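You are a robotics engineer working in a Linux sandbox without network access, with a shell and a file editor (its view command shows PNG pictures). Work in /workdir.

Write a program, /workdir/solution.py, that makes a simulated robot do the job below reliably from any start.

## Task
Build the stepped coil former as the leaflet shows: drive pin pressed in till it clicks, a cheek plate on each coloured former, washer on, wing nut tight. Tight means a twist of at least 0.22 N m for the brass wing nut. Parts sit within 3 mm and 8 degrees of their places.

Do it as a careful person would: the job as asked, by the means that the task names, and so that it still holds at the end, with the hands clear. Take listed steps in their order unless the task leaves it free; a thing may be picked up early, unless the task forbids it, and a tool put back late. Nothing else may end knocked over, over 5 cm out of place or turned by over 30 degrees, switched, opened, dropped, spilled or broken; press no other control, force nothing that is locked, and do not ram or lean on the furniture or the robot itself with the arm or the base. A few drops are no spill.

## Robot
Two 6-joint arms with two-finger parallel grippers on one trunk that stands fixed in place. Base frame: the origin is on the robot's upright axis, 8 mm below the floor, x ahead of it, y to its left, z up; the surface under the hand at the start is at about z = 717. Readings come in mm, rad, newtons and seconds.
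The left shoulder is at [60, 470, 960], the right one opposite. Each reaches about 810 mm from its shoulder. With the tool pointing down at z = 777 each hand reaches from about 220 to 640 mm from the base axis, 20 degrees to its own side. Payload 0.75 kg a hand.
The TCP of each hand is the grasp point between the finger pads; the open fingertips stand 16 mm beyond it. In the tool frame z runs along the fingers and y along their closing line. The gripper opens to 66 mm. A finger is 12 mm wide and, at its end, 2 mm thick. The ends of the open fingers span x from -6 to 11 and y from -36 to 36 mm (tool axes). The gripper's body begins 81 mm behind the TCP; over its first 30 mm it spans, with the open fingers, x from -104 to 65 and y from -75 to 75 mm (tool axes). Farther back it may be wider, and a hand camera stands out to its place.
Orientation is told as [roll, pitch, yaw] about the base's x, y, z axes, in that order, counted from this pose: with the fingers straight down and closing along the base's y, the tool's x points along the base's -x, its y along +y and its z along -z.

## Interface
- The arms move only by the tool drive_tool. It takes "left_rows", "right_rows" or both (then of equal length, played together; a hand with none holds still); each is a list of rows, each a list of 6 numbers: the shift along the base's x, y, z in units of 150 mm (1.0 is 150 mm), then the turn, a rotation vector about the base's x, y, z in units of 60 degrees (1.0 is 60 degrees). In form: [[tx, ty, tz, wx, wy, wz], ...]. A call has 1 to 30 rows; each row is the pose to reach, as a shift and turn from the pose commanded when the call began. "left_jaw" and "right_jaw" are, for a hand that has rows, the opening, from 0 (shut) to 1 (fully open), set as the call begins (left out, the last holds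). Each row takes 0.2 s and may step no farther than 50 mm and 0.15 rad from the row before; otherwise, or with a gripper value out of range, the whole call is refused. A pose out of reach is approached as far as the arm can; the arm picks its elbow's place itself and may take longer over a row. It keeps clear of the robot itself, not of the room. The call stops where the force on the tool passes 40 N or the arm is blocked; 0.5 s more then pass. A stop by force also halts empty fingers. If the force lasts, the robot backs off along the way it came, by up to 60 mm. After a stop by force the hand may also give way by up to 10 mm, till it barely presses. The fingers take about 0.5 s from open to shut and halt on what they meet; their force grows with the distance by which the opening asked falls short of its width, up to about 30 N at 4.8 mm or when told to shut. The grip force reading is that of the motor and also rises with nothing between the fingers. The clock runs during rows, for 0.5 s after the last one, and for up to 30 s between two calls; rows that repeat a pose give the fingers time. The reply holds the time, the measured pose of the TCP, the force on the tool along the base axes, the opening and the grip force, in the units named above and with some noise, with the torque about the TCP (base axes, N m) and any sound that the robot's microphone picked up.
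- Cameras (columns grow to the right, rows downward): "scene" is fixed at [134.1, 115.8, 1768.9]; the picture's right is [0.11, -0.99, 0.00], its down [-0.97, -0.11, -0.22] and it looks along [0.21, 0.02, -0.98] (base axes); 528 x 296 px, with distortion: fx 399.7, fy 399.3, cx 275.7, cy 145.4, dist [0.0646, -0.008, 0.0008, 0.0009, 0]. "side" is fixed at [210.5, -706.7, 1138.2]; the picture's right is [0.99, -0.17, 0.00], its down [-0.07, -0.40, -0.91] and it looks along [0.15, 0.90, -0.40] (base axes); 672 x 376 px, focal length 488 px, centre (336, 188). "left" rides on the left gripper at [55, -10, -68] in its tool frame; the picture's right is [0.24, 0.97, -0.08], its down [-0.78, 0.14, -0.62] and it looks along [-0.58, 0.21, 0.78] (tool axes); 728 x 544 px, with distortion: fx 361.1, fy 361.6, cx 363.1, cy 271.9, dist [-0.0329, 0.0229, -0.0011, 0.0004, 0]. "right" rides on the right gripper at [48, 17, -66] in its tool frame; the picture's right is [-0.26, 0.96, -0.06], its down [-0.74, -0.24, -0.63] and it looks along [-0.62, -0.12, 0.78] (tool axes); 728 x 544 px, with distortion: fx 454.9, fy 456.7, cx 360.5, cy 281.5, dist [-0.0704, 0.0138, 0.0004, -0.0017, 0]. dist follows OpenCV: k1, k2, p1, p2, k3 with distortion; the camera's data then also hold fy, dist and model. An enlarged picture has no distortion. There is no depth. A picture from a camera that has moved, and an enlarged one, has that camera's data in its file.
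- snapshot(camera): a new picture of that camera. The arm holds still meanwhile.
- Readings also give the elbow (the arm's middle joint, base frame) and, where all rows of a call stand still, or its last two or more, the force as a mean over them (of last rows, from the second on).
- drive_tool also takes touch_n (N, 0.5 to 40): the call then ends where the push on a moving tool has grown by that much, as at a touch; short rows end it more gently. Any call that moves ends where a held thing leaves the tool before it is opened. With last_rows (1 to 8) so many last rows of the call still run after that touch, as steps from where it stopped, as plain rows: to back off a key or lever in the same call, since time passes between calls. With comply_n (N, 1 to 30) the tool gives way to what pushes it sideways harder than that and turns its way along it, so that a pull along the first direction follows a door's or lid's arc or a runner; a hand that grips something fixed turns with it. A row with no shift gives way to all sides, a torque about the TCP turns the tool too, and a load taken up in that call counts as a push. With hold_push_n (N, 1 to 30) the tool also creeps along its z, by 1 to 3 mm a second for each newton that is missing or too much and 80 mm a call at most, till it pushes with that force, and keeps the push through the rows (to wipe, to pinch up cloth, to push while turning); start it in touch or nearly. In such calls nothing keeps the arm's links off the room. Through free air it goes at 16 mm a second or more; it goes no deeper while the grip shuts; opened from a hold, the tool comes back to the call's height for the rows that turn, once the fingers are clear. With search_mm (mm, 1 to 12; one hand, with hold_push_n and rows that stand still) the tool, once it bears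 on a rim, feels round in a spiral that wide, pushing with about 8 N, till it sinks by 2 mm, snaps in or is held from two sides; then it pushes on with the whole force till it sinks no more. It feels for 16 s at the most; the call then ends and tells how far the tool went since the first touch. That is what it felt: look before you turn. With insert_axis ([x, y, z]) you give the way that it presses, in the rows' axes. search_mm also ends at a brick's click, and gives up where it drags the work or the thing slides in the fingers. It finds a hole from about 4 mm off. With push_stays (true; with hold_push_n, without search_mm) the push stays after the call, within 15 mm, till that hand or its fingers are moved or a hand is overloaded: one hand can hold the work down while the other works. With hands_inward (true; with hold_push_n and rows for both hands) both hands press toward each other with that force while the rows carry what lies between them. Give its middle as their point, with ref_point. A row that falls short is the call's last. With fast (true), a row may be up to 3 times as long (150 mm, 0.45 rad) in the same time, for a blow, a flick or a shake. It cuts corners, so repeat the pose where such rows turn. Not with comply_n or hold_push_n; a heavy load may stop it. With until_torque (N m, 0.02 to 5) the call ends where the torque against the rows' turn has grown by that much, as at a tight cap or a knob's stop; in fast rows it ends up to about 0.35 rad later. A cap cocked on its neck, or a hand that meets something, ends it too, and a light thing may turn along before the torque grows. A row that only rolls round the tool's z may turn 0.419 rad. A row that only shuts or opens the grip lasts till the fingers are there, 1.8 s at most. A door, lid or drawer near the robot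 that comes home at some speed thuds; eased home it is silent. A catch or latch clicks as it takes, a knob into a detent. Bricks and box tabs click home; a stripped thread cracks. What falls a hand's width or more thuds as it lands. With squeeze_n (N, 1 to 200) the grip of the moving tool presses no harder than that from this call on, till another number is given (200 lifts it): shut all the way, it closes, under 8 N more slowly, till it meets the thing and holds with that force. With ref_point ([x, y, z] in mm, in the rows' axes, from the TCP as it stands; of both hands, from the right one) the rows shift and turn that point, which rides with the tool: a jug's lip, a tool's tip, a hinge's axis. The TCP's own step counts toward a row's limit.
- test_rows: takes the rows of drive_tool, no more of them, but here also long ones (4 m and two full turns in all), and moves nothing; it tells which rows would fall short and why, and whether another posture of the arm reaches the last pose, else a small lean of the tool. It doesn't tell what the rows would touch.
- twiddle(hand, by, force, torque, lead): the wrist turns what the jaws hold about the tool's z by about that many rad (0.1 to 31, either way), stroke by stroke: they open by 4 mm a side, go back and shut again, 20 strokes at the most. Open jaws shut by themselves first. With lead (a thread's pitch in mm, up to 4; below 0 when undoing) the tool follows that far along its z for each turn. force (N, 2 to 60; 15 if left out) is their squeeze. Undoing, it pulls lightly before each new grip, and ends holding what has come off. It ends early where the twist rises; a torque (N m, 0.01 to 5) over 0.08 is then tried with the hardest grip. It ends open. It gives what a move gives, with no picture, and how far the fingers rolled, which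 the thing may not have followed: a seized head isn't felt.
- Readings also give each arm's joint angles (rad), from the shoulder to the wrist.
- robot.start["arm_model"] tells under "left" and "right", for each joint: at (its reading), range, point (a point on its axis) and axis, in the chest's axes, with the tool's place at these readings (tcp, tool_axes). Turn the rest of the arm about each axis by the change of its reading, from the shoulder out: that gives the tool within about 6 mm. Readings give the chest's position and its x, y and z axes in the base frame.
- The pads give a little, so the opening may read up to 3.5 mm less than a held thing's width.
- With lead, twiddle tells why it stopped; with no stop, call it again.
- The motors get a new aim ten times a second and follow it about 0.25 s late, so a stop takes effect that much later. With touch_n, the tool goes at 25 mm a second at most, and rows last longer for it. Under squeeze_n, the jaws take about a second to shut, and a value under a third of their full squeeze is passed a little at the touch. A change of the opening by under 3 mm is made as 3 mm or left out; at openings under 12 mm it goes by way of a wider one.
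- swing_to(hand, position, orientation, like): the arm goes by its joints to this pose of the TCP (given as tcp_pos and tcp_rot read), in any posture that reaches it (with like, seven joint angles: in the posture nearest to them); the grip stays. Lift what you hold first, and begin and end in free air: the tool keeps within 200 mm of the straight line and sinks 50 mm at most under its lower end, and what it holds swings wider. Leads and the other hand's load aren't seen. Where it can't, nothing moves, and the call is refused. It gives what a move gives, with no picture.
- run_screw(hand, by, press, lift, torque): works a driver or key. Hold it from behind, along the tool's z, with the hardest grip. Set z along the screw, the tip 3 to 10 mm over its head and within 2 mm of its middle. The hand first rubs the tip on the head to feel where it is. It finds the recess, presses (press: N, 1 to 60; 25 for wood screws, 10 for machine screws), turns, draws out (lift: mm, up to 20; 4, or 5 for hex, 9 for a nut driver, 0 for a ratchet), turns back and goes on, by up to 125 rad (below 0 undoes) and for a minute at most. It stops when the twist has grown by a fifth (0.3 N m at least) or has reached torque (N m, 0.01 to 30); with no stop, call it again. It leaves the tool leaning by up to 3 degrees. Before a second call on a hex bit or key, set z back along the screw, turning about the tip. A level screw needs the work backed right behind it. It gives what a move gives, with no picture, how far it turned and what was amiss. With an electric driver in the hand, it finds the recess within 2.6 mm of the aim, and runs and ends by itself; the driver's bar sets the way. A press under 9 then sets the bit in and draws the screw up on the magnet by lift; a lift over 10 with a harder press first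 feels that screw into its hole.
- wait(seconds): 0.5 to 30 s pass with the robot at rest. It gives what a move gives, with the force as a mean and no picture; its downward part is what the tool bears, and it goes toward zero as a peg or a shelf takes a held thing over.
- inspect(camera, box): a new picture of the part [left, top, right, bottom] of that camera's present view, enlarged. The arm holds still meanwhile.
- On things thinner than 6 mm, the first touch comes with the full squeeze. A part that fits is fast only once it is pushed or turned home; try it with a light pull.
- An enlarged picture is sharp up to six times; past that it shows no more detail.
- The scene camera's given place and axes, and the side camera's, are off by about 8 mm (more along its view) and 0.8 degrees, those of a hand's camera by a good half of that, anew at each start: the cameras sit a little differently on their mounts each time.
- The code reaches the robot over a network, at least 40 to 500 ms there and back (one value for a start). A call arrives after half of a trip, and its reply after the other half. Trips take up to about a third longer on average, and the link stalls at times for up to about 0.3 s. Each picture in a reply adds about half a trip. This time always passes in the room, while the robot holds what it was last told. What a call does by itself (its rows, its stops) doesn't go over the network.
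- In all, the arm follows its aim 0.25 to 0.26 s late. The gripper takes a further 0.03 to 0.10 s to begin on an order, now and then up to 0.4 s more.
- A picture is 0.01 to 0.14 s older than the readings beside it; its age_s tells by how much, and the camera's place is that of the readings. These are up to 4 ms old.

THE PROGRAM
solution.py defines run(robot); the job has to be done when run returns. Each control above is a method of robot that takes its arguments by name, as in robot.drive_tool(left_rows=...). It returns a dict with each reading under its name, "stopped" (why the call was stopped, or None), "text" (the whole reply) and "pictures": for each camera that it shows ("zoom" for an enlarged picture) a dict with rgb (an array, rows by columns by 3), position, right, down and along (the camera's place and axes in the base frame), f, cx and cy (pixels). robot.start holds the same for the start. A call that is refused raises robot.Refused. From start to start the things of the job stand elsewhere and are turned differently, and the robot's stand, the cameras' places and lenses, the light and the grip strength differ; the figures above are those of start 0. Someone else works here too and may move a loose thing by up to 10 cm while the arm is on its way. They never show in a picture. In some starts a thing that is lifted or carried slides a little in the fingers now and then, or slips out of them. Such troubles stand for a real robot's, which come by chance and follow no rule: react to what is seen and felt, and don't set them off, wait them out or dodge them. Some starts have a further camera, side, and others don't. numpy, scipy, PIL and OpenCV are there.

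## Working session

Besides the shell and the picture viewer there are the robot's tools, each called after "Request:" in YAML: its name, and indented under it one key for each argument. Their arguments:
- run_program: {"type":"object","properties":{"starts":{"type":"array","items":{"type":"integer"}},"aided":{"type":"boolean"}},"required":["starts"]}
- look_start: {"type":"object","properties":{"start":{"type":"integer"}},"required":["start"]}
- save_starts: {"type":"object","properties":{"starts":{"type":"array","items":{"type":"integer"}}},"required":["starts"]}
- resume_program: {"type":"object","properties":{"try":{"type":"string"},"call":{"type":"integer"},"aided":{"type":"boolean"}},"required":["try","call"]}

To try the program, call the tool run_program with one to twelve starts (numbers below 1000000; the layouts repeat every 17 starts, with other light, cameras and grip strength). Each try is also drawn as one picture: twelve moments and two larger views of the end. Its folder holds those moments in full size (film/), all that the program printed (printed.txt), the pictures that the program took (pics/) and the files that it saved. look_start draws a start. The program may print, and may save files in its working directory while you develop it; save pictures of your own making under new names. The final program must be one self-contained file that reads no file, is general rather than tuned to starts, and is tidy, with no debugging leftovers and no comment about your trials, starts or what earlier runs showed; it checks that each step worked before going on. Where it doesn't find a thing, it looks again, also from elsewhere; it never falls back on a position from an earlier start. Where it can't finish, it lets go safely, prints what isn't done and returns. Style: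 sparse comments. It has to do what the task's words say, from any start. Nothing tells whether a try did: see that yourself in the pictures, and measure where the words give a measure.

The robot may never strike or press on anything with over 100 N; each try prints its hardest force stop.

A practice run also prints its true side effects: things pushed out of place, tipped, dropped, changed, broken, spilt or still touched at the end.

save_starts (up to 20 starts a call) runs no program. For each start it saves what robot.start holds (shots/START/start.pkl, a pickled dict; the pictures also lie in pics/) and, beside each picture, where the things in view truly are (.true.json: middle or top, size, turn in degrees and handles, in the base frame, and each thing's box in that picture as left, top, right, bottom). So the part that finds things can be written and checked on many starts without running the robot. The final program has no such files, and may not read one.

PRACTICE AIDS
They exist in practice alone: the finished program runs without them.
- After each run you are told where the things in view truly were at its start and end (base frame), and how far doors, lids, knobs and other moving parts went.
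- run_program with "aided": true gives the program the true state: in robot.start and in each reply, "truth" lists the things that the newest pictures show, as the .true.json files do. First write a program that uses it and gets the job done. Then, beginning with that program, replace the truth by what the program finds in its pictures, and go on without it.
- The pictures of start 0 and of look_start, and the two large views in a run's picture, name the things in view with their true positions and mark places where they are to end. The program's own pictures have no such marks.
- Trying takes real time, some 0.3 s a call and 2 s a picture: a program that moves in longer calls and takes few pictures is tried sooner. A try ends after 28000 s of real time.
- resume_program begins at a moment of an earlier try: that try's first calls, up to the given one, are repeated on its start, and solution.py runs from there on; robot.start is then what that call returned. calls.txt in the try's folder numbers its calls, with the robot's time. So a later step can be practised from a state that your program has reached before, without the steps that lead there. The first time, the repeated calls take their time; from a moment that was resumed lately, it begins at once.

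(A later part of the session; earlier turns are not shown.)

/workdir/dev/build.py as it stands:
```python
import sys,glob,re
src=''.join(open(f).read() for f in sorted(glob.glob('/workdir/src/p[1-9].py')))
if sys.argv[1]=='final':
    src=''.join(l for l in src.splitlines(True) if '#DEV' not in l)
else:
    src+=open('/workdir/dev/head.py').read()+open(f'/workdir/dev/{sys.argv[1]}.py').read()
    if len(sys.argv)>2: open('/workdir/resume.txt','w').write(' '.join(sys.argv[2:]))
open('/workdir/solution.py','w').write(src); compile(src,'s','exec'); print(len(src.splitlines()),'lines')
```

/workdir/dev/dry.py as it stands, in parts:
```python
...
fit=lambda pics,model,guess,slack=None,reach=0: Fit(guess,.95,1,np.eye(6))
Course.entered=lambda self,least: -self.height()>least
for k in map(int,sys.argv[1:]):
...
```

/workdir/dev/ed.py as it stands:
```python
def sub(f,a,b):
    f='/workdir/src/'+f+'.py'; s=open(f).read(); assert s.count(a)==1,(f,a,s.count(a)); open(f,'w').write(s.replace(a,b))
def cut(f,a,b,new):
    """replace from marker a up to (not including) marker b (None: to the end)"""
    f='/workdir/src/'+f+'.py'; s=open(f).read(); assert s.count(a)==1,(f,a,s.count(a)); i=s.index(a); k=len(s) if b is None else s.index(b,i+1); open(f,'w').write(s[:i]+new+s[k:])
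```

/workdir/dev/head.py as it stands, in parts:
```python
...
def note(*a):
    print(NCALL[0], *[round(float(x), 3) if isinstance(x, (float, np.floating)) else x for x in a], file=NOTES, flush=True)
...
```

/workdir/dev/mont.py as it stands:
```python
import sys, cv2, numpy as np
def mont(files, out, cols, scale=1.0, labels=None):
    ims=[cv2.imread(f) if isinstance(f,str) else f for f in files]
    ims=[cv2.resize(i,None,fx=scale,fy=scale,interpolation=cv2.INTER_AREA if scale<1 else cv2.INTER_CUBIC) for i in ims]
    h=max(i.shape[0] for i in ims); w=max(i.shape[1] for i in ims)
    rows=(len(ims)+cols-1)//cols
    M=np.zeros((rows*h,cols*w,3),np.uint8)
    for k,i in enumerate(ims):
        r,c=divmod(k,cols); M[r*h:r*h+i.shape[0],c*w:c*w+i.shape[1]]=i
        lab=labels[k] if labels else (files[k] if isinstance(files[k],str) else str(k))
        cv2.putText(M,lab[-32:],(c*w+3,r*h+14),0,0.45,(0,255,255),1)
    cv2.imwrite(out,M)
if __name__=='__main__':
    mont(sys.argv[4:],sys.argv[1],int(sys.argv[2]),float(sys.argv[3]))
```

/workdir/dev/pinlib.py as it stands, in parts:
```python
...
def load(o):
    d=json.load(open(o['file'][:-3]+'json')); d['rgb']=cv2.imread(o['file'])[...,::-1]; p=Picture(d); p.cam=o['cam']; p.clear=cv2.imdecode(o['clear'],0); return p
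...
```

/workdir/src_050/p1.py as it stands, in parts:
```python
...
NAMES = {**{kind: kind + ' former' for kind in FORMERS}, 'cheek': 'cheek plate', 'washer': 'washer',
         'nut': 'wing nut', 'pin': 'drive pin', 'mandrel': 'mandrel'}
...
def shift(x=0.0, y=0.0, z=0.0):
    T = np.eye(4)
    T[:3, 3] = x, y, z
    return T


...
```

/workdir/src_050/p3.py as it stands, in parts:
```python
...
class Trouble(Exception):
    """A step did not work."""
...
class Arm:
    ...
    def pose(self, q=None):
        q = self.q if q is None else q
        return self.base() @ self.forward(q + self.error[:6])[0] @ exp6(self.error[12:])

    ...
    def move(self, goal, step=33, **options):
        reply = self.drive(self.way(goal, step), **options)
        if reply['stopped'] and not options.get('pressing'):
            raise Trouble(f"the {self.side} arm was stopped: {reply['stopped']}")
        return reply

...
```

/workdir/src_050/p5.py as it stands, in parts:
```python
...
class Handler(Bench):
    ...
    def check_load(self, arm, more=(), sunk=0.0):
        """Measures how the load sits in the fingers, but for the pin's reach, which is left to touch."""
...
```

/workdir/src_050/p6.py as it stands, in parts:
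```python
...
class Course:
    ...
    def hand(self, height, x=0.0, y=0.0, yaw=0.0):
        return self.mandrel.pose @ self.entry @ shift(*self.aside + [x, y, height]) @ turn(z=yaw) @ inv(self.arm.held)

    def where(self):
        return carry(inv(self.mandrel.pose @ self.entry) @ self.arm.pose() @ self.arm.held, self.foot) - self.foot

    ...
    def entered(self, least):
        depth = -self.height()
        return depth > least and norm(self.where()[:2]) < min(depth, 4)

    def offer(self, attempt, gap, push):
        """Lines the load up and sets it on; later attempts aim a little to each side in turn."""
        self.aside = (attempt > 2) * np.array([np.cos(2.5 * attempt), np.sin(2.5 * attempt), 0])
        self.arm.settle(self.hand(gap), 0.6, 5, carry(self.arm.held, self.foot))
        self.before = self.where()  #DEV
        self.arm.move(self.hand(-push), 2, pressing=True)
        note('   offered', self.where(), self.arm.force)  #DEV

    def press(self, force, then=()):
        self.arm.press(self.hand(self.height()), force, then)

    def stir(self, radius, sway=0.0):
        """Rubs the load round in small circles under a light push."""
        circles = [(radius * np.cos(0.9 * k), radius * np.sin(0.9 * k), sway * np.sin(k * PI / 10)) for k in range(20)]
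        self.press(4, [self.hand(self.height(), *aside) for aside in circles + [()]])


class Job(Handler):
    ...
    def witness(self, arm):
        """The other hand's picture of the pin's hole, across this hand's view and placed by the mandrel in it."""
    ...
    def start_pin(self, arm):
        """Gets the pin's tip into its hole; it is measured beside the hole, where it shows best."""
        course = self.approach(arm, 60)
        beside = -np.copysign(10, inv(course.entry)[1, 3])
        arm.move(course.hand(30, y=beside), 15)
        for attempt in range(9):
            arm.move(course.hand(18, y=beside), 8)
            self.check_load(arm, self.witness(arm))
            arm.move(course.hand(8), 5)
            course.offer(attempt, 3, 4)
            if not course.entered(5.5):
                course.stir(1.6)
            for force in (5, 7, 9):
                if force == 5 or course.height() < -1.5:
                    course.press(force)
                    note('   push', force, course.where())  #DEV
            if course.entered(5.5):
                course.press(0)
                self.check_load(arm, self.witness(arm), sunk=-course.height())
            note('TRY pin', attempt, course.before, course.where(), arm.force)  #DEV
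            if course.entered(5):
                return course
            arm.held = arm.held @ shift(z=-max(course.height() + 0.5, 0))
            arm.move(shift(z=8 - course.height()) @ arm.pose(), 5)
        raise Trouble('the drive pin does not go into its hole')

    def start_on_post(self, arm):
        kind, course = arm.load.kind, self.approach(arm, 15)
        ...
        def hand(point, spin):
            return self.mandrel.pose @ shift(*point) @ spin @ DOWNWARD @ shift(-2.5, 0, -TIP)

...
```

```bash
cd /workdir/dev && python3 - <<'E'
from ed import *
sub('p6','''    def offer(self, attempt, gap, push):
''','''    def touch_off(self, y):
        """Finds how far the load reaches out of the fingers, by setting it on the flat beside the entry."""
        self.arm.move(self.hand(3, y=y), 8)
        for _ in range(5):
            self.arm.move(self.hand(-4, y=y), 2, pressing=True)
            height = self.height()
            note('   touch', self.where(), self.arm.force)  #DEV
            self.arm.held = self.arm.held @ shift(z=-height)
            if height > -1.5:
                return
        raise Trouble(f'the {NAMES[self.arm.load.kind]} does not reach the mandrel')

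    def offer(self, attempt, gap, push):
''')
cut('p6','''        for attempt in range(9):
            arm.move(course.hand(18, y=beside), 8)''','''        raise Trouble('the drive pin does not go into its hole')''','''        for attempt in range(9):
            course.touch_off(beside)
            arm.move(course.hand(18, y=beside), 8)
            self.check_load(arm, self.witness(arm))
            arm.move(course.hand(8), 5)
            course.offer(attempt, 3, 4)
            if not course.entered(5):
                course.stir(1.6)
            for force in (5, 7, 9):
                if force == 5 or course.height() < -1.2:
                    course.press(force)
                    note('   push', force, course.where())  #DEV
            if course.entered(5):
                course.press(0)
                self.check_load(arm, self.witness(arm), sunk=-course.height())
                note('SEEN pin', attempt, course.where())  #DEV
                if course.entered(4.5) and norm(course.where()[:2]) < 2:
                    return course
            note('TRY pin', attempt, course.before, course.where(), arm.force)  #DEV
            arm.move(shift(z=8 - course.height()) @ arm.pose(), 5)
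            arm.move(course.hand(8, y=beside), 5)
''')
E
cd /workdir && sed -n '/def start_pin/,/def start_on_post/p' src/p6.py; grep -h -E "TRY pin" runs/04[4-9]_*/notes.txt runs/05[01]_*/notes.txt | cut -c1-110 | head -50
```

```text
    def start_pin(self, arm):
        """Gets the pin's tip into its hole; it is measured beside the hole, where it shows best."""
        course = self.approach(arm, 60)
        beside = -np.copysign(10, inv(course.entry)[1, 3])
        arm.move(course.hand(30, y=beside), 15)
        for attempt in range(9):
            course.touch_off(beside)
            arm.move(course.hand(18, y=beside), 8)
            self.check_load(arm, self.witness(arm))
            arm.move(course.hand(8), 5)
            course.offer(attempt, 3, 4)
            if not course.entered(5):
                course.stir(1.6)
            for force in (5, 7, 9):
                if force == 5 or course.height() < -1.2:
                    course.press(force)
                    note('   push', force, course.where())  #DEV
            if course.entered(5):
                course.press(0)
                self.check_load(arm, self.witness(arm), sunk=-course.height())
                note('SEEN pin', attempt, course.where())  #DEV
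                if course.entered(4.5) and norm(course.where()[:2]) < 2:
                    return course
            note('TRY pin', attempt, course.before, course.where(), arm.force)  #DEV
            arm.move(shift(z=8 - course.height()) @ arm.pose(), 5)
            arm.move(course.hand(8, y=beside), 5)
        raise Trouble('the drive pin does not go into its hole')

    def start_on_post(self, arm):
80 TRY pin 0 [-0.12  0.12  3.45] [ 0.14  0.14 -9.72] [ 0.4  1.  14.5]
84 TRY pin 0 [0.1  0.17 2.  ] [-0.8   0.61 -8.6 ] [ 0.6 -0.8 12.4]
109 TRY pin 0 [0.04 0.15 4.12] [-0.62 -0.1  -9.12] [-0.8 -1.6 12.1]
107 TRY pin 0 [-0.07  1.03  2.77] [-0.43 -0.79 -8.86] [ 0.5  1.8 10.4]
88 TRY pin 0 [-0.4  -0.35  1.84] [ 0.37 -0.57 -0.84] [-1.7  1.1  8.1]
96 TRY pin 1 [ 0.1  -0.4   3.87] [-0.09 -0.31 -1.13] [ 3.3 -0.4 11.2]
109 TRY pin 2 [-0.6   0.93  3.48] [ 0.36 -0.59 -8.89] [-1.1 -0.5 10.5]
104 TRY pin 0 [-0.03  0.03  3.53] [ 2.93 -0.11 -0.14] [-1.2 -0.6  9.8]
116 TRY pin 1 [-0.45 -0.18  2.39] [ 0.49  0.66 -8.71] [-0.7 -3.3 11.2]
79 TRY pin 0 [-0.07  0.15  1.9 ] [  1.4    0.24 -10.14] [-4.3  1.1 12.5]
106 TRY pin 0 [-1.91 -0.09  1.97] [ 1.49  0.51 -4.15] [-2.1 -4.3 11.3]
118 TRY pin 1 [ 1.   -0.01  2.73] [ 1.09  0.92 -2.36] [ 0.9  1.2 12.4]
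129 TRY pin 2 [-0.04 -0.41  3.13] [ 1.91  0.81 -2.87] [0.3 1.4 9.6]
140 TRY pin 3 [0.94 0.96 3.  ] [-0.43  1.05 -4.78] [ 0.4  2.8 16.8]
152 TRY pin 4 [-0.5  0.   2.7] [ 3.57  0.22 -8.42] [ 4.2  9.2 12.9]
104 TRY pin 0 [0.84 0.76 2.6 ] [-0.36  0.04 -1.43] [-0.4  0.7  7.5]
114 TRY pin 1 [-0.53  0.01  3.55] [  2.22   0.2  -10.12] [ 2.5 -2.6 13.3]
98 TRY pin 0 [-0.05 -0.04  3.1 ] [  1.08  -0.14 -11.84] [ 0.1  1.5 11.3]
131 TRY pin 0 [-0.93 -0.29  2.09] [2.12 0.22 0.52] [2.1 2.5 8.5]
140 TRY pin 1 [ 0.08 -0.09  2.45] [ 0.85 -0.35 -0.64] [-0.7 -1.6  7.4]
153 TRY pin 2 [0.14 0.68 2.22] [-0.28  0.44 -1.07] [0.8 2.2 7.5]
168 TRY pin 3 [-0.22  1.2   1.76] [ 1.4   1.5  -1.61] [-0.9 -1.6 13. ]
183 TRY pin 4 [-0.5   0.12  2.92] [-0.32  0.68 -2.38] [-1.1  0.3 12. ]
198 TRY pin 5 [0.51 0.37 2.28] [ 1.24 -0.04 -2.52] [-2.4 -4.9 12.3]
212 TRY pin 6 [-0.85  0.14  2.97] [ 1.5   0.99 -2.71] [-1.1 -2.  12.6]
227 TRY pin 7 [ 0.14 -1.61  2.49] [ 0.87 -0.85 -3.3 ] [ 0.8  1.4 13.2]
241 TRY pin 8 [0.41 0.37 3.12] [ 1.59  1.   -3.15] [ 0.1 -0.6 12.9]
273 TRY pin 0 [-0.21 -1.03  1.55] [ 0.66  0.82 -3.63] [-2.1 -1.8 13.2]
288 TRY pin 1 [-1.83 -0.92  1.04] [ 1.28 -0.24 -3.9 ] [-0.8 -2.  11.8]
303 TRY pin 2 [ 0.83 -1.23  3.13] [ 0.66 -0.01 -4.07] [ 0.1  1.6 11.4]
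317 TRY pin 3 [0.64 0.95 3.23] [ 3.14  1.8  -4.47] [-2.3 -1.7 12.2]
335 TRY pin 4 [-1.  -1.   3.3] [  0.4   -0.27 -13.24] [ 1.   0.9 -0.6]
105 TRY pin 0 [-1.99  0.24 -1.19] [  0.86  -0.01 -10.05] [0.9 2.1 0.4]
118 TRY pin 0 [-0.52  0.16  2.91] [-1.23 -0.6  -7.77] [4.8 5.4 1.4]
82 TRY pin 0 [ 0.24 -0.33  2.58] [ -1.27   0.05 -10.24] [0.4 0.9 0.2]
114 TRY pin 0 [ 0.14 -0.18  3.18] [-0.36 -0.22 -9.54] [-0.4 -3.3 -1.3]
113 TRY pin 0 [0.28 0.44 2.97] [-0.22  0.18 -9.48] [-0.6 -2.2  0. ]
110 TRY pin 0 [-0.24 -0.19  3.43] [ 0.43  0.15 -8.67] [ 0.7  0.4 -0.9]
134 TRY pin 0 [-1.88  0.44  2.48] [ 3.25 -0.35 -0.98] [0.9 3.8 9.3]
152 TRY pin 1 [ 0.78 -0.66  3.74] [  0.52  -0.19 -10.15] [-0.3 -1.3 -1.2]
140 TRY pin 0 [-13.1   17.33  57.43] [-12.98  21.85 161.25] [-0.4 -2.1  1.1]
175 TRY pin 0 [-0.51 -0.23  2.73] [-0.36 -0.28 -7.36] [-1.6 -1.6 -0.6]
200 TRY pin 0 [-0.07 -0.09  3.36] [-0.5  -0.43 -8.26] [-2.  -1.4 -0.8]
703 TRY pin 0 [0.06 0.57 2.85] [-0.27 -0.69 -8.83] [ 5.  -3.3 -0.6]
151 TRY pin 0 [ 0.05 -0.29  4.1 ] [-0.15 -0.02 -9.77] [2.3 4.3 0.3]
331 TRY pin 0 [-0.59 -0.14  2.89] [ 3.94  0.64 -8.12] [-1.6 -0.7 -0.9]
116 TRY pin 0 [-0.31  0.46  3.51] [ 0.49 -0.03 -7.78] [0.  0.3 2.6]
200 TRY pin 0 [-0.19  0.2   3.86] [-0.17 -0.17 -8.74] [0.1 0.  0.4]
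```

```bash
cd /workdir && sed -i 's/^Course.entered=lambda self,least: -self.height()>least/Course.entered=lambda self,least: -self.height()>least\nCourse.touch_off=lambda self,y: self.arm.move(self.hand(-4,y=y),2,pressing=True)/' dev/dry.py && python3 dev/build.py full && timeout 500 python3 dev/dry.py 5 && python3 dev/build.py e15
```

```text
1994 lines
DONE
5 [572] [1042.9999999999989]
1994 lines
```

Request:
run_program:
  starts: [103,65,66,86,44,47]
  aided: true

```text
start 103: the program ran to its end; ended at 538 s after 219 calls; force stops 0; side effects: none; picture: runs/058_start103/film.png
truly, at the start (base frame, mm): mandrel foot middle [371.0, 20.0, 772.0], turned 25.0 degrees; white former middle [260.0, -163.0, 727.0], turned 10.0 degrees; brown cheek plate middle [364.0, 360.0, 732.0], turned 3.0 degrees; blue former middle [268.0, -267.0, 727.0], turned 78.0 degrees; brown cheek plate middle [368.0, 274.0, 732.0], turned 3.0 degrees; green former middle [347.0, -181.0, 727.0], turned 23.0 degrees; brown cheek plate middle [372.0, 188.0, 732.0], turned 3.0 degrees; yellow former middle [352.0, -341.0, 727.0], turned 130.0 degrees; brown cheek plate middle [240.0, 356.0, 732.0], turned 10.0 degrees; red former middle [386.0, -259.0, 727.0], turned 63.0 degrees; brown cheek plate middle [242.0, 264.0, 732.0], turned 167.0 degrees; wide washer middle [245.0, 182.0, 731.0], turned 111.0 degrees; drive pin middle [247.0, -316.0, 765.0], turned 88.0 degrees; brass wing nut middle [196.0, -320.0, 731.0], turned -179.0 degrees; former board middle [300.0, -247.0, 728.0], turned -92.0 degrees; coil former leaflet middle [648.0, -65.0, 847.0], turned -93.0 degrees
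truly, at the end (base frame, mm): mandrel foot middle [345.0, 5.0, 772.0], turned 12.0 degrees; white former middle [260.0, -163.0, 727.0], turned 10.0 degrees; brown cheek plate middle [364.0, 360.0, 732.0], turned 3.0 degrees; blue former middle [268.0, -267.0, 727.0], turned 78.0 degrees; brown cheek plate middle [368.0, 274.0, 732.0], turned 3.0 degrees; green former middle [347.0, -181.0, 727.0], turned 23.0 degrees; brown cheek plate middle [372.0, 188.0, 732.0], turned 3.0 degrees; yellow former middle [352.0, -341.0, 727.0], turned 130.0 degrees; brown cheek plate middle [240.0, 356.0, 732.0], turned 10.0 degrees; red former middle [386.0, -259.0, 727.0], turned 63.0 degrees; brown cheek plate middle [242.0, 264.0, 732.0], turned 167.0 degrees; wide washer middle [245.0, 182.0, 731.0], turned 111.0 degrees; drive pin middle [363.0, 8.0, 773.0], turned -97.0 degrees; brass wing nut middle [196.0, -320.0, 731.0], turned -179.0 degrees; cheek board middle [305.0, 271.0, 722.0], turned -87.0 degrees; former board middle [300.0, -247.0, 728.0], turned -92.0 degrees
DONE

start 65: the program ran to its end; ended at 378 s after 160 calls; force stops 0; side effects: none; picture: runs/058_start65/film.png
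truly, at the start (base frame, mm): mandrel foot middle [340.0, 129.0, 762.0], turned 4.0 degrees; white former middle [361.0, -6.0, 716.0], turned 139.0 degrees; brown cheek plate middle [357.0, 493.0, 721.0], turned 2.0 degrees; blue former middle [260.0, -25.0, 716.0], turned 55.0 degrees; brown cheek plate middle [360.0, 405.0, 721.0], turned 2.0 degrees; green former middle [287.0, -240.0, 714.0], turned 81.0 degrees; brown cheek plate middle [364.0, 316.0, 721.0], turned 2.0 degrees; yellow former middle [356.0, -238.0, 709.0], turned -175.0 degrees; brown cheek plate middle [241.0, 489.0, 721.0], turned -18.0 degrees; red former middle [346.0, -72.0, 716.0], turned -171.0 degrees; brown cheek plate middle [241.0, 402.0, 721.0], turned 167.0 degrees; wide washer middle [243.0, 312.0, 720.0], turned 73.0 degrees; drive pin middle [293.0, -194.0, 754.0], turned -105.0 degrees; brass wing nut middle [236.0, -197.0, 721.0], turned 82.0 degrees; former board middle [319.0, -97.0, 717.0], turned -88.0 degrees; cheek board middle [300.0, 403.0, 711.0], turned -88.0 degrees
truly, at the end (base frame, mm): mandrel foot middle [295.0, 87.0, 762.0], turned -6.0 degrees; white former middle [361.0, -6.0, 716.0], turned 139.0 degrees; brown cheek plate middle [357.0, 493.0, 721.0], turned 2.0 degrees; blue former middle [260.0, -25.0, 716.0], turned 55.0 degrees; brown cheek plate middle [360.0, 405.0, 721.0], turned 2.0 degrees; green former middle [287.0, -240.0, 714.0], turned 81.0 degrees; brown cheek plate middle [364.0, 316.0, 721.0], turned 2.0 degrees; yellow former middle [356.0, -238.0, 709.0], turned -175.0 degrees; brown cheek plate middle [241.0, 489.0, 721.0], turned -18.0 degrees; red former middle [346.0, -72.0, 716.0], turned -171.0 degrees; brown cheek plate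 middle [241.0, 402.0, 721.0], turned 167.0 degrees; wide washer middle [243.0, 312.0, 720.0], turned 73.0 degrees; drive pin middle [313.0, 85.0, 762.0], turned 112.0 degrees; brass wing nut middle [236.0, -196.0, 721.0], turned 82.0 degrees; cheek board middle [300.0, 403.0, 711.0], turned -88.0 degrees; copper wire middle [570.0, 544.0, 712.0]
DONE

start 66: the program ran to its end; ended at 383 s after 161 calls; force stops 0; side effects: none; picture: runs/058_start66/film.png
truly, at the start (base frame, mm): mandrel foot middle [471.0, 150.0, 775.0], turned -22.0 degrees; white former middle [303.0, 21.0, 726.0], turned -48.0 degrees; brown cheek plate middle [413.0, 533.0, 731.0], turned 0.0 degrees; blue former middle [426.0, 4.0, 726.0], turned -92.0 degrees; brown cheek plate middle [413.0, 444.0, 731.0], turned 0.0 degrees; green former middle [310.0, -69.0, 726.0], turned -54.0 degrees; brown cheek plate middle [413.0, 355.0, 731.0], turned 0.0 degrees; yellow former middle [380.0, -123.0, 726.0], turned -154.0 degrees; brown cheek plate middle [289.0, 536.0, 731.0], turned -168.0 degrees; red former middle [411.0, -67.0, 726.0], turned 142.0 degrees; brown cheek plate middle [289.0, 443.0, 731.0], turned 15.0 degrees; wide washer middle [284.0, 355.0, 731.0], turned -94.0 degrees; drive pin middle [327.0, -153.0, 767.0], turned -134.0 degrees; brass wing nut middle [358.0, -179.0, 731.0], turned 0.0 degrees; former board middle [358.0, -66.0, 727.0], turned -91.0 degrees; cheek board middle [350.0, 444.0, 721.0], turned -90.0 degrees
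truly, at the end (base frame, mm): mandrel foot middle [471.0, 150.0, 775.0], turned -22.0 degrees; white former middle [303.0, 21.0, 726.0], turned -48.0 degrees; brown cheek plate middle [413.0, 533.0, 731.0], turned 0.0 degrees; blue former middle [426.0, 4.0, 726.0], turned -92.0 degrees; brown cheek plate middle [413.0, 444.0, 731.0], turned 0.0 degrees; green former middle [310.0, -69.0, 726.0], turned -54.0 degrees; brown cheek plate middle [413.0, 355.0, 731.0], turned 0.0 degrees; yellow former middle [380.0, -123.0, 726.0], turned -154.0 degrees; brown cheek plate middle [289.0, 536.0, 731.0], turned -168.0 degrees; red former middle [411.0, -67.0, 726.0], turned 142.0 degrees; brown cheek plate middle [289.0, 443.0, 731.0], turned 15.0 degrees; wide washer middle [284.0, 355.0, 731.0], turned -94.0 degrees; drive pin middle [489.0, 142.0, 775.0], turned 154.0 degrees; brass wing nut middle [358.0, -179.0, 731.0], turned 0.0 degrees; cheek board middle [350.0, 444.0, 721.0], turned -90.0 degrees; copper wire middle [625.0, 569.0, 721.0]
DONE

start 86: the program ran to its end; ended at 745 s after 320 calls; force stops 0; side effects: none; picture: runs/058_start86/film.png
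truly, at the start (base frame, mm): mandrel foot middle [371.0, 20.0, 772.0], turned 25.0 degrees; white former middle [260.0, -163.0, 727.0], turned 10.0 degrees; brown cheek plate middle [364.0, 360.0, 732.0], turned 3.0 degrees; blue former middle [268.0, -267.0, 727.0], turned 78.0 degrees; brown cheek plate middle [368.0, 274.0, 732.0], turned 3.0 degrees; green former middle [347.0, -181.0, 727.0], turned 23.0 degrees; brown cheek plate middle [372.0, 188.0, 732.0], turned 3.0 degrees; yellow former middle [352.0, -341.0, 727.0], turned 130.0 degrees; brown cheek plate middle [240.0, 356.0, 732.0], turned 10.0 degrees; red former middle [386.0, -259.0, 727.0], turned 63.0 degrees; brown cheek plate middle [242.0, 264.0, 732.0], turned 167.0 degrees; wide washer middle [245.0, 182.0, 731.0], turned 111.0 degrees; drive pin middle [247.0, -316.0, 765.0], turned 88.0 degrees; brass wing nut middle [196.0, -320.0, 731.0], turned -179.0 degrees; former board middle [300.0, -247.0, 728.0], turned -92.0 degrees; cheek board middle [305.0, 271.0, 722.0], turned -87.0 degrees
truly, at the end (base frame, mm): mandrel foot middle [329.0, -2.0, 772.0], turned 16.0 degrees; white former middle [260.0, -163.0, 727.0], turned 10.0 degrees; brown cheek plate middle [364.0, 360.0, 732.0], turned 3.0 degrees; blue former middle [268.0, -267.0, 727.0], turned 78.0 degrees; brown cheek plate middle [368.0, 274.0, 732.0], turned 3.0 degrees; green former middle [347.0, -181.0, 727.0], turned 23.0 degrees; brown cheek plate middle [372.0, 188.0, 732.0], turned 3.0 degrees; yellow former middle [352.0, -341.0, 727.0], turned 130.0 degrees; brown cheek plate middle [240.0, 356.0, 732.0], turned 10.0 degrees; red former middle [387.0, -259.0, 727.0], turned 63.0 degrees; brown cheek plate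 middle [242.0, 264.0, 732.0], turned 167.0 degrees; wide washer middle [245.0, 182.0, 731.0], turned 111.0 degrees; drive pin middle [346.0, -324.0, 735.0], turned 179.0 degrees; brass wing nut middle [196.0, -319.0, 731.0], turned -179.0 degrees; cheek board middle [305.0, 271.0, 722.0], turned -87.0 degrees; former board middle [300.0, -247.0, 728.0], turned -92.0 degrees
install
    self.set_in_place(self.holder())
    ~~~~~~~~~~~~~~~~~^^^^^^^^^^^^^^^
  File "solution.py", line 1763, in set_in_place
    course = self.start_pin(arm) if thing.kind == 'pin' else self.start_on_post(arm)
             ~~~~~~~~~~~~~~^^^^^
  File "solution.py", line 1719, in start_pin
    course = self.approach(arm, 60)
  File "solution.py", line 1712, in approach
    course = Course(self, arm)
  File "solution.py", line 1424, in __init__
    raise Trouble(f'the {NAMES[kind]} cannot be set in place as it is held')
<run_path>.Trouble: the drive pin cannot be set in place as it is held

start 44: the program ran to its end; ended at 304 s after 130 calls; force stops 0; side effects: none; picture: runs/058_start44/film.png
truly, at the start (base frame, mm): mandrel foot middle [343.0, 194.0, 761.0], turned 127.0 degrees; white former middle [300.0, 43.0, 715.0], turned -175.0 degrees; brown cheek plate middle [360.0, 573.0, 720.0], turned -2.0 degrees; blue former middle [405.0, 39.0, 715.0], turned 145.0 degrees; brown cheek plate middle [357.0, 485.0, 720.0], turned -2.0 degrees; green former middle [342.0, -31.0, 715.0], turned 143.0 degrees; brown cheek plate middle [354.0, 398.0, 720.0], turned -2.0 degrees; yellow former middle [354.0, -125.0, 715.0], turned -75.0 degrees; brown cheek plate middle [232.0, 577.0, 720.0], turned -2.0 degrees; red former middle [406.0, -91.0, 715.0], turned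 -159.0 degrees; brown cheek plate middle [229.0, 495.0, 720.0], turned 173.0 degrees; wide washer middle [227.0, 402.0, 720.0], turned -111.0 degrees; drive pin middle [323.0, -147.0, 754.0], turned 40.0 degrees; brass wing nut middle [260.0, -98.0, 719.0], turned 119.0 degrees; former board middle [351.0, -38.0, 715.0], turned -91.0 degrees; cheek board middle [293.0, 487.0, 710.0], turned -92.0 degrees
truly, at the end (base frame, mm): mandrel foot middle [343.0, 194.0, 761.0], turned 127.0 degrees; white former middle [300.0, 43.0, 715.0], turned -175.0 degrees; brown cheek plate middle [360.0, 573.0, 720.0], turned -2.0 degrees; blue former middle [405.0, 39.0, 715.0], turned 145.0 degrees; brown cheek plate middle [357.0, 485.0, 720.0], turned -2.0 degrees; green former middle [342.0, -31.0, 715.0], turned 143.0 degrees; brown cheek plate middle [354.0, 398.0, 720.0], turned -2.0 degrees; yellow former middle [354.0, -125.0, 715.0], turned -75.0 degrees; brown cheek plate middle [232.0, 577.0, 720.0], turned -2.0 degrees; red former middle [406.0, -91.0, 715.0], turned -159.0 degrees; brown cheek plate middle [229.0, 495.0, 720.0], turned 173.0 degrees; wide washer middle [227.0, 402.0, 720.0], turned -111.0 degrees; drive pin middle [331.0, 209.0, 762.0], turned 9.0 degrees; brass wing nut middle [260.0, -98.0, 719.0], turned 119.0 degrees; cheek board middle [293.0, 487.0, 710.0], turned -92.0 degrees; copper wire middle [560.0, 628.0, 709.0]
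DONE

start 47: the program ran to its end; ended at 446 s after 192 calls; force stops 0; side effects: none; picture: runs/058_start47/film.png
truly, at the start (base frame, mm): mandrel foot middle [371.0, 163.0, 775.0], turned 122.0 degrees; white former middle [327.0, 18.0, 728.0], turned -153.0 degrees; brown cheek plate middle [339.0, 535.0, 732.0], turned 5.0 degrees; blue former middle [449.0, 24.0, 728.0], turned -180.0 degrees; brown cheek plate middle [346.0, 450.0, 732.0], turned 5.0 degrees; green former middle [399.0, -210.0, 725.0], turned -161.0 degrees; brown cheek plate middle [353.0, 366.0, 732.0], turned 5.0 degrees; yellow former middle [412.0, -137.0, 728.0], turned 107.0 degrees; brown cheek plate middle [224.0, 527.0, 732.0], turned 12.0 degrees; red former middle [410.0, -78.0, 728.0], turned 179.0 degrees; brown cheek plate middle [231.0, 440.0, 732.0], turned -10.0 degrees; wide washer middle [233.0, 356.0, 732.0], turned -95.0 degrees; drive pin middle [339.0, -171.0, 768.0], turned -96.0 degrees; brass wing nut middle [330.0, -66.0, 733.0], turned 79.0 degrees; former board middle [373.0, -61.0, 729.0], turned -91.0 degrees; cheek board middle [286.0, 446.0, 723.0], turned -85.0 degrees
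truly, at the end (base frame, mm): mandrel foot middle [291.0, 149.0, 775.0], turned 142.0 degrees; white former middle [327.0, 18.0, 728.0], turned -153.0 degrees; brown cheek plate middle [339.0, 535.0, 732.0], turned 5.0 degrees; blue former middle [449.0, 24.0, 728.0], turned -180.0 degrees; brown cheek plate middle [346.0, 450.0, 732.0], turned 5.0 degrees; green former middle [399.0, -210.0, 725.0], turned -161.0 degrees; brown cheek plate middle [353.0, 366.0, 732.0], turned 5.0 degrees; yellow former middle [412.0, -137.0, 728.0], turned 107.0 degrees; brown cheek plate middle [224.0, 527.0, 732.0], turned 12.0 degrees; red former middle [410.0, -78.0, 728.0], turned 179.0 degrees; brown cheek plate middle [231.0, 440.0, 732.0], turned -10.0 degrees; wide washer middle [233.0, 356.0, 732.0], turned -95.0 degrees; drive pin middle [276.0, 161.0, 777.0], turned 65.0 degrees; brass wing nut middle [330.0, -66.0, 733.0], turned 79.0 degrees; cheek board middle [286.0, 446.0, 723.0], turned -85.0 degrees; copper wire middle [584.0, 590.0, 723.0]
DONE
```

```bash
cd /workdir/runs && for d in 058_start*; do echo "== $d"; grep -E "touch|offered|push 9|TRY|SEEN|TROUBLE" $d/notes.txt | cut -c1-110 | head -16; done; echo; grep -v settle 058_start86/notes.txt | cut -c1-170 | sed -n '/CHECKPOINT survey/,$p' | head -90
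```

```text
== 058_start103
97    touch [ -1.3  -10.38  -0.4 ] [-3.4 -5.   3.1]
109    offered [ 0.3   1.34 -2.76] [-2.4 -4.1  2.3]
113    push 9 [ 0.47  0.11 -8.22]
117 SEEN pin 0 [-0.68  0.52 -7.92]
== 058_start44
68    touch [-0.24 -9.68 -2.79] [ 1.  -0.5  4. ]
69    touch [ 1.46 -8.44 -0.2 ] [-1.4  0.5 10.8]
80    offered [ 1.53  0.03 -3.36] [-0.7  1.5  4.3]
84    push 9 [ 0.07 -0.31 -9.01]
87 SEEN pin 0 [ 0.11  0.35 -8.91]
== 058_start47
99    touch [ 2.94 10.23 -0.13] [-1.6 -5.8  4.9]
106    offered [ 0.28 -0.07 -3.29] [-2.8 -9.2  2.5]
110    push 9 [ 0.28 -0.17 -9.36]
113 SEEN pin 0 [ 0.37  0.   -9.29]
== 058_start65
94    touch [  0.57 -11.62  -0.48] [0.8 0.  2.8]
103    offered [ 0.44  0.05 -2.19] [-2.6 -2.8  2.2]
107    push 9 [ 0.16 -0.23 -8.29]
110 SEEN pin 0 [-1.13  0.06 -8.28]
== 058_start66
74    touch [ 0.6  9.3 -1.6] [-2.7  2.4  5.3]
75    touch [ 0.4  10.61  0.12] [-8.6  5.2  3.3]
85    offered [ 0.11 -0.52 -2.95] [-2.2  1.6  1.8]
89    push 9 [ 0.9   0.05 -8.86]
92 SEEN pin 0 [-0.73  0.64 -8.6 ]
== 058_start86
93    touch [ 0.44  9.69 -3.86] [-1.3 -0.1  0.8]
94    touch [ 0.66  9.74 -4.3 ] [1.8 3.  2. ]
95    touch [ 0.9  10.15 -2.99] [-6.3 -7.6  0.9]
96    touch [ 0.33 10.12 -3.77] [ 1.2 -0.2  2.6]
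97    touch [ 0.78 11.35 -3.32] [1.2 0.8 1.5]
97 TROUBLE the drive pin does not reach the mandrel
115    touch [ 0.11  6.53 -7.56] [-7.1 -7.2  0.4]
116    touch [ 0.83 12.96 -3.04] [ 0.4 -0.7  0.5]
117    touch [ 1.59 12.15 -2.37] [0.9 2.6 3.2]
118    touch [ 2.63 12.26 -0.8 ] [2.6 1.4 4.1]
129    offered [ 0.22 -0.07 -2.61] [2.  1.6 0.6]
133    push 9 [  1.21  -3.47 -29.23]
136 SEEN pin 0 [  1.55  -1.4  -28.4 ]
136 TRY pin 0 [0.09 0.31 2.07] [  1.55  -1.4  -28.4 ] [-1.1 -0.6 -1.3]
140    touch [ 0.09  9.67 -7.98] [4.1 4.8 0.5]
141    touch [ 0.11 11.14 -1.92] [-5.1 -4.5  1.3]

45 CHECKPOINT survey t 105.5 cpu 161.618
48 plan mandrel 0.501 left tilt -0.0 23.274 0 10
48 DRAG [-25.98 -15.     0.  ]
51 refresh mandrel 0.959 0.876 [-0.31  0.32  0.65 -0.03 -0.07 -0.01]
53 refresh mandrel 0.932 0.892 [ 0.15 -0.02 -0.11 -0.07 -0.01 -0.  ]
57 at grip [0.76 0.03 0.76]
58 width 9.0 9.274
59 drag [-0.12  0.07  0.05] [0. 0. 0.] [ 7.2 -4.9 -3.8] 9.0
60 drag [-6.45 -1.43  0.31] [-8.54 -5.07 -0.  ] [ 0.6  8.7 -1.3] 9.0
61 drag [-11.62  -9.31   0.02] [-19.41 -13.65  -0.  ] [5.6 9.  1.8] 9.0
62 drag [-42.01 -24.1   -0.14] [-33.77 -19.34  -0.  ] [ 2.9  3.9 -4.9] 9.0
63 drag [-42.   -24.13  -0.3 ] [-17.74 -10.24   0.  ] [ 2.  -0.1 -4.7] 9.0
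74 spot mandrel [328.99  -6.11 741.71] [0.99, 0.99, 0.99, 0.99, 0.99, 0.99]
74 FOUND mandrel [328.99  -6.11 741.71] 0.001 0.987
75 plan pin 0.728 right tilt -0.0 19.564 0 10
77 refresh pin 0.688 1.0 [-1.08 -0.22 -0.1  -0.05 -0.02  0.07]
79 refresh pin 0.625 1.0 [-0.19 -0.04  1.03 -0.05 -0.02  0.2 ]
83 at grip [0.41 0.86 0.31]
84 width 4.2 5.564
86 held pin 0.889 0.175 [  0.62  -0.    -1.07  -0.03 -24.79   0.02] w 4.2
90 refresh mandrel 0.942 0.874 [-0.14 -0.07  0.85  0.02  0.04 -0.18]
93    touch [ 0.44  9.69 -3.86] [-1.3 -0.1  0.8]
94    touch [ 0.66  9.74 -4.3 ] [1.8 3.  2. ]
95    touch [ 0.9  10.15 -2.99] [-6.3 -7.6  0.9]
96    touch [ 0.33 10.12 -3.77] [ 1.2 -0.2  2.6]
97    touch [ 0.78 11.35 -3.32] [1.2 0.8 1.5]
97 TROUBLE the drive pin does not reach the mandrel
107 spot mandrel [329.25  -5.98 741.42] [0.97, 0.97, 0.97, 0.97, 0.97, 0.97]
107 FOUND mandrel [329.25  -5.98 741.42] 0.001 0.971
112 refresh mandrel 0.881 0.848 [-0.79 -0.31  0.94  0.06  0.13 -0.26]
115    touch [ 0.11  6.53 -7.56] [-7.1 -7.2  0.4]
116    touch [ 0.83 12.96 -3.04] [ 0.4 -0.7  0.5]
117    touch [ 1.59 12.15 -2.37] [0.9 2.6 3.2]
118    touch [ 2.63 12.26 -0.8 ] [2.6 1.4 4.1]
121 witness 0.863 1.0 [-0.04  1.65 -1.66 -0.04 -0.06  0.21] 0.86
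122 held pin 0.511 0.421 [-5.32 -0.    7.74 -0.   -4.59 -0.  ] w 4.2
129    offered [ 0.22 -0.07 -2.61] [2.  1.6 0.6]
131    push 5 [  1.2   -3.01 -13.23]
132    push 7 [  1.4   -3.31 -21.18]
133    push 9 [  1.21  -3.47 -29.23]
135 witness 0.903 0.756 [-0.05  1.83 -1.5   0.03 -0.01  0.15] 0.765
136 held pin 0.848 0.308 [ 2.5   0.   25.39  0.    0.23 -0.  ] w 4.2
136 SEEN pin 0 [  1.55  -1.4  -28.4 ]
136 TRY pin 0 [0.09 0.31 2.07] [  1.55  -1.4  -28.4 ] [-1.1 -0.6 -1.3]
140    touch [ 0.09  9.67 -7.98] [4.1 4.8 0.5]
141    touch [ 0.11 11.14 -1.92] [-5.1 -4.5  1.3]
142    touch [ 0.72 11.98 -2.11] [1.7 2.  1.7]
143    touch [ 0.7  10.76 -4.85] [2.6 3.2 0.9]
144    touch [ 0.72 11.01 -2.99] [-5.4 -6.1  2. ]
144 TROUBLE the drive pin does not reach the mandrel
153 spot mandrel [329.4   -6.02 741.42] [0.97, 0.97, 0.97, 0.97, 0.97, 0.97]
153 FOUND mandrel [329.4   -6.02 741.42] 0.002 0.971
158 refresh mandrel 0.902 0.828 [-0.86 -0.03  0.65  0.09  0.23 -0.1 ]
161    touch [-0.02  8.5  -6.56] [-4.6 -5.4  1.7]
162    touch [ 0.24  9.84 -5.31] [ 0.  -0.8  0.3]
163    touch [ 0.22  9.93 -3.88] [-1.9 -2.   2.3]
164    touch [ 0.69 10.14 -3.49] [-0.2  0.4  2.2]
165    touch [ 0.64 10.1  -1.39] [-3.8 -5.9  4.3]
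168 witness 0.872 0.912 [ 0.1   1.45 -1.36 -0.07 -0.08  0.06] 0.746
169 held pin 0.857 0.135 [-4.86  0.    1.94  0.    0.18 -0.  ] w 4.2
173    offered [0.15 2.1  0.07] [-5.9 -7.7  6. ]
175    push 5 [-0.37  0.61 -0.17]
175 TRY pin 0 [0.16 0.34 3.69] [-0.37  0.61 -0.17] [ 5.7  3.9 10.7]
179    touch [ 0.19 11.43  0.08] [-8.6 -7.9  3.8]
181 witness 0.878 0.956 [ 0.08  1.37 -1.41 -0.05 -0.1   0.09] 0.643
182 held pin 0.6 0.096 [ 7.78 -0.    1.76 -0.    8.04  0.  ] w 4.2
187    offered [ 0.06  0.97 -1.44] [-4.2 -4.9  2.2]
189    push 5 [ 0.61 -1.34 -1.75]
190    push 7 [ 0.63 -1.53 -1.73]
191    push 9 [ 0.64 -1.35 -1.84]
191 TRY pin 1 [ 0.23 -0.19  2.36] [ 0.64 -1.35 -1.84] [ 0.6 -0.7 12.4]
195    touch [-0.15 10.72 -1.76] [-4.8 -6.1  4.2]
196    touch [-0.07 11.76 -0.04] [4.9 4.1 8. ]
198 witness 0.855 0.907 [ 0.04  1.49 -1.29 -0.11 -0.1   0.07] 0.842
199 held pin 0.7 0.095 [ 2.9  -0.    0.17 -0.    1.68  0.  ] w 4.2
204    offered [ 0.02  0.35 -0.39] [-5.2 -6.9  5.5]
206    push 5 [ 0.92  1.04 -0.48]
206 TRY pin 2 [-0.38 -0.06  3.83] [ 0.92  1.04 -0.48] [1.3 1.3 9.7]
210    touch [ 1.   12.54 -0.17] [-4.1 -6.8  4.9]
212 witness 0.882 0.907 [ 0.1   1.44 -1.32 -0.08 -0.1   0.08] 0.879
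213 held pin 0.518 0.271 [-1.24 -0.   -5.25 -0.    0.53  0.  ] w 4.2
216    offered [ 0.42  2.05 -0.31] [-6.2 -6.5  5.7]
218    push 5 [ 1.34  0.84 -0.05]
218 TRY pin 3 [0.52 1.31 3.38] [ 1.34  0.84 -0.05] [-0.5 -0.7  8.4]
222    touch [ 0.6  12.47 -0.13] [-4.7 -7.2  3.8]
224 witness 0.861 0.912 [ 0.09  1.43 -1.31 -0.08 -0.11  0.07] 0.871
225 held pin 0.6 0.094 [ 9.96 -0.    4.56 -0.    5.5   0.  ] w 4.2
232    offered [-0.65  0.31 -1.67] [ 1.3 -0.4  3.2]
234    push 5 [ 1.11 -0.48 -1.59]
235    push 7 [ 1.13 -0.52 -1.66]
```

```bash
cd /workdir/dev && cat sh.py; cat byc.py; grep -v settle ../runs/058_start86/notes.txt | cut -c1-150 | sed -n '/^235/,$p' | head -40
```

```text
import sys,pickle,cv2,re
from mont import mont
L=[e for e in pickle.load(open(f'/workdir/runs/{sys.argv[1]}/log.pkl','rb')) if e['tag']=='show']
a,b=map(int,sys.argv[2].split('-')); pat=sys.argv[3] if len(sys.argv)>3 else ''
L=[e for e in L if a<=e['call']<=b and re.search(pat,e['name'])]; print(len(L)); L=L[:20]
cols=1 if len(L)<2 else 2 if len(L)<5 else 3 if len(L)<10 else 4 if len(L)<13 else 5
mont([cv2.imdecode(e['jpg'],1) for e in L],'/workdir/v/m1.png',cols,min(1,1400/728/cols),[f"{e['call']} {e['name']}" for e in L])
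import sys,glob,re
from mont import mont
d=f'/workdir/runs/{sys.argv[1]}'
calls=[int(l.split()[0]) for l in open(d+'/calls.txt') if 'inspect' in l]
files=sorted(glob.glob(d+'/pics/*_zoom.png'),key=lambda f:int(f.split('/')[-1].split('_')[0]))
print(len(calls),len(files))
a,b=map(int,sys.argv[2].split('-'))
L=[(c,f) for c,f in zip(calls,files) if a<=c<=b][:20]; print([(c,f.split('/')[-1]) for c,f in L])
cols=1 if len(L)<2 else 2 if len(L)<5 else 3 if len(L)<10 else 4 if len(L)<13 else 5
mont([f for _,f in L],'/workdir/v/m1.png',cols,min(1,1500/728/cols),[str(c) for c,_ in L])
235    push 7 [ 1.13 -0.52 -1.66]
236    push 9 [ 1.17 -0.6  -1.66]
236 TRY pin 4 [-0.86 -0.88  3.36] [ 1.17 -0.6  -1.66] [-2.6 -4.8 13.2]
240    touch [-0.6  11.06 -1.6 ] [5.3 4.  6.3]
241    touch [-0.73 11.25  0.12] [-3.3 -3.4  4.1]
244 witness 0.81 0.947 [ 1.07 -0.17 -0.77 -0.09 -0.1   0.14] 0.835
245 held pin 0.51 0.454 [-10.91   0.    -7.67   0.    -9.61   0.  ] w 4.2
249    offered [1.06 2.28 0.62] [-2.4 -4.1  3.8]
251    push 5 [ 0.28 -0.44  0.35]
251 TRY pin 5 [0.9  0.23 4.27] [ 0.28 -0.44  0.35] [2.3 2.  8.2]
255    touch [ 1.71 12.62  0.56] [-0.3 -0.8  3.7]
258 witness 0.863 0.888 [ 0.28  1.56 -1.6  -0.07 -0.1   0.08] 0.837
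259 held pin 0.552 0.271 [-0.7   0.   -6.98  0.   -1.72  0.  ] w 4.2
262    offered [0.26 1.64 0.05] [-5.8 -8.8  4.8]
264    push 5 [-0.55  0.71  0.01]
264 TRY pin 6 [-0.95  1.06  3.86] [-0.55  0.71  0.01] [ 2.1 -0.1  7.7]
268    touch [-0.64 12.56 -0.04] [-2.  -2.2  4.4]
270 witness 0.859 0.932 [ 0.32  1.49 -1.71 -0.11 -0.13  0.1 ] 0.804
271 held pin 0.571 0.133 [ 4.78  0.    1.03  0.    5.93 -0.  ] w 4.2
277    offered [-0.37 -0.07 -0.99] [-2.1 -2.3  3. ]
279    push 5 [-0.09 -2.88 -1.2 ]
280    push 7 [-0.09 -2.88 -1.2 ]
281    push 9 [-0.16 -2.6  -1.28]
281 TRY pin 7 [ 0.47 -1.15  2.43] [-0.16 -2.6  -1.28] [ 2.3  2.5 13.1]
285    touch [ 0.58  9.49 -0.93] [-5.4 -8.4  3.6]
287 witness 0.843 0.961 [ 0.35  1.46 -1.7  -0.08 -0.15  0.12] 0.873
288 held pin 0.63 0.252 [ 2.43 -0.   -5.08 -0.    0.28 -0.  ] w 4.2
295    offered [-0.56  2.22  0.17] [-6.6 -8.4  3.4]
297    push 5 [ 0.1   0.61 -0.07]
297 TRY pin 8 [1.32 0.12 3.02] [ 0.1   0.61 -0.07] [ 2.5  2.8 10. ]
299 TROUBLE the drive pin does not go into its hole
308 spot mandrel [329.35  -6.03 741.62] [0.97, 0.97, 0.97, 0.97, 0.97, 0.97]
308 FOUND mandrel [329.35  -6.03 741.62] 0.0 0.969
309 TROUBLE the drive pin cannot be set in place as it is held
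311 place 0.192 [ 341.   -300.    808.82] 1.571
316 put [-0.17  0.   -0.09] [-4.6 -2.8  5.5] 4.2
320 Traceback (most recent call last):
  File "solution.py", line 1985, in run
    main(restore(robot, Job) if robot.start.get('clock', 1) > 0 else Job(robot))
    ~~~~^^^^^^^^^^^^^^^^^^^^^^^^^^^^^^^^^^^^^^^^^^^^^^^^^^^^^^^^^^^^^^^^^^^^^^^^
```

View /workdir/runs/058_start86/film.png

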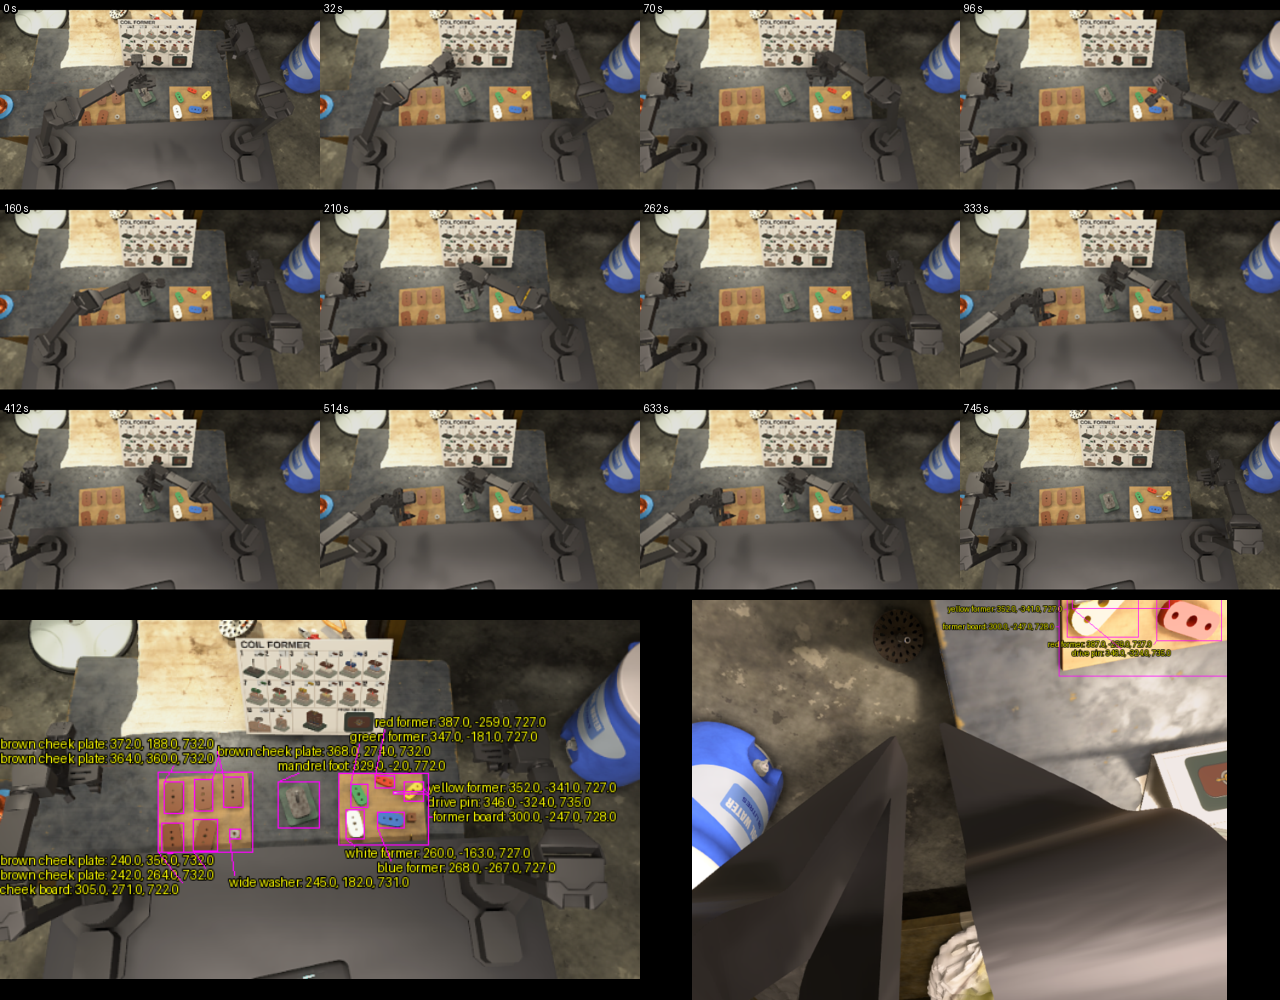

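```bash
cd /workdir/dev && python3 sh.py 058_start86 77-136
```

```text
10
```

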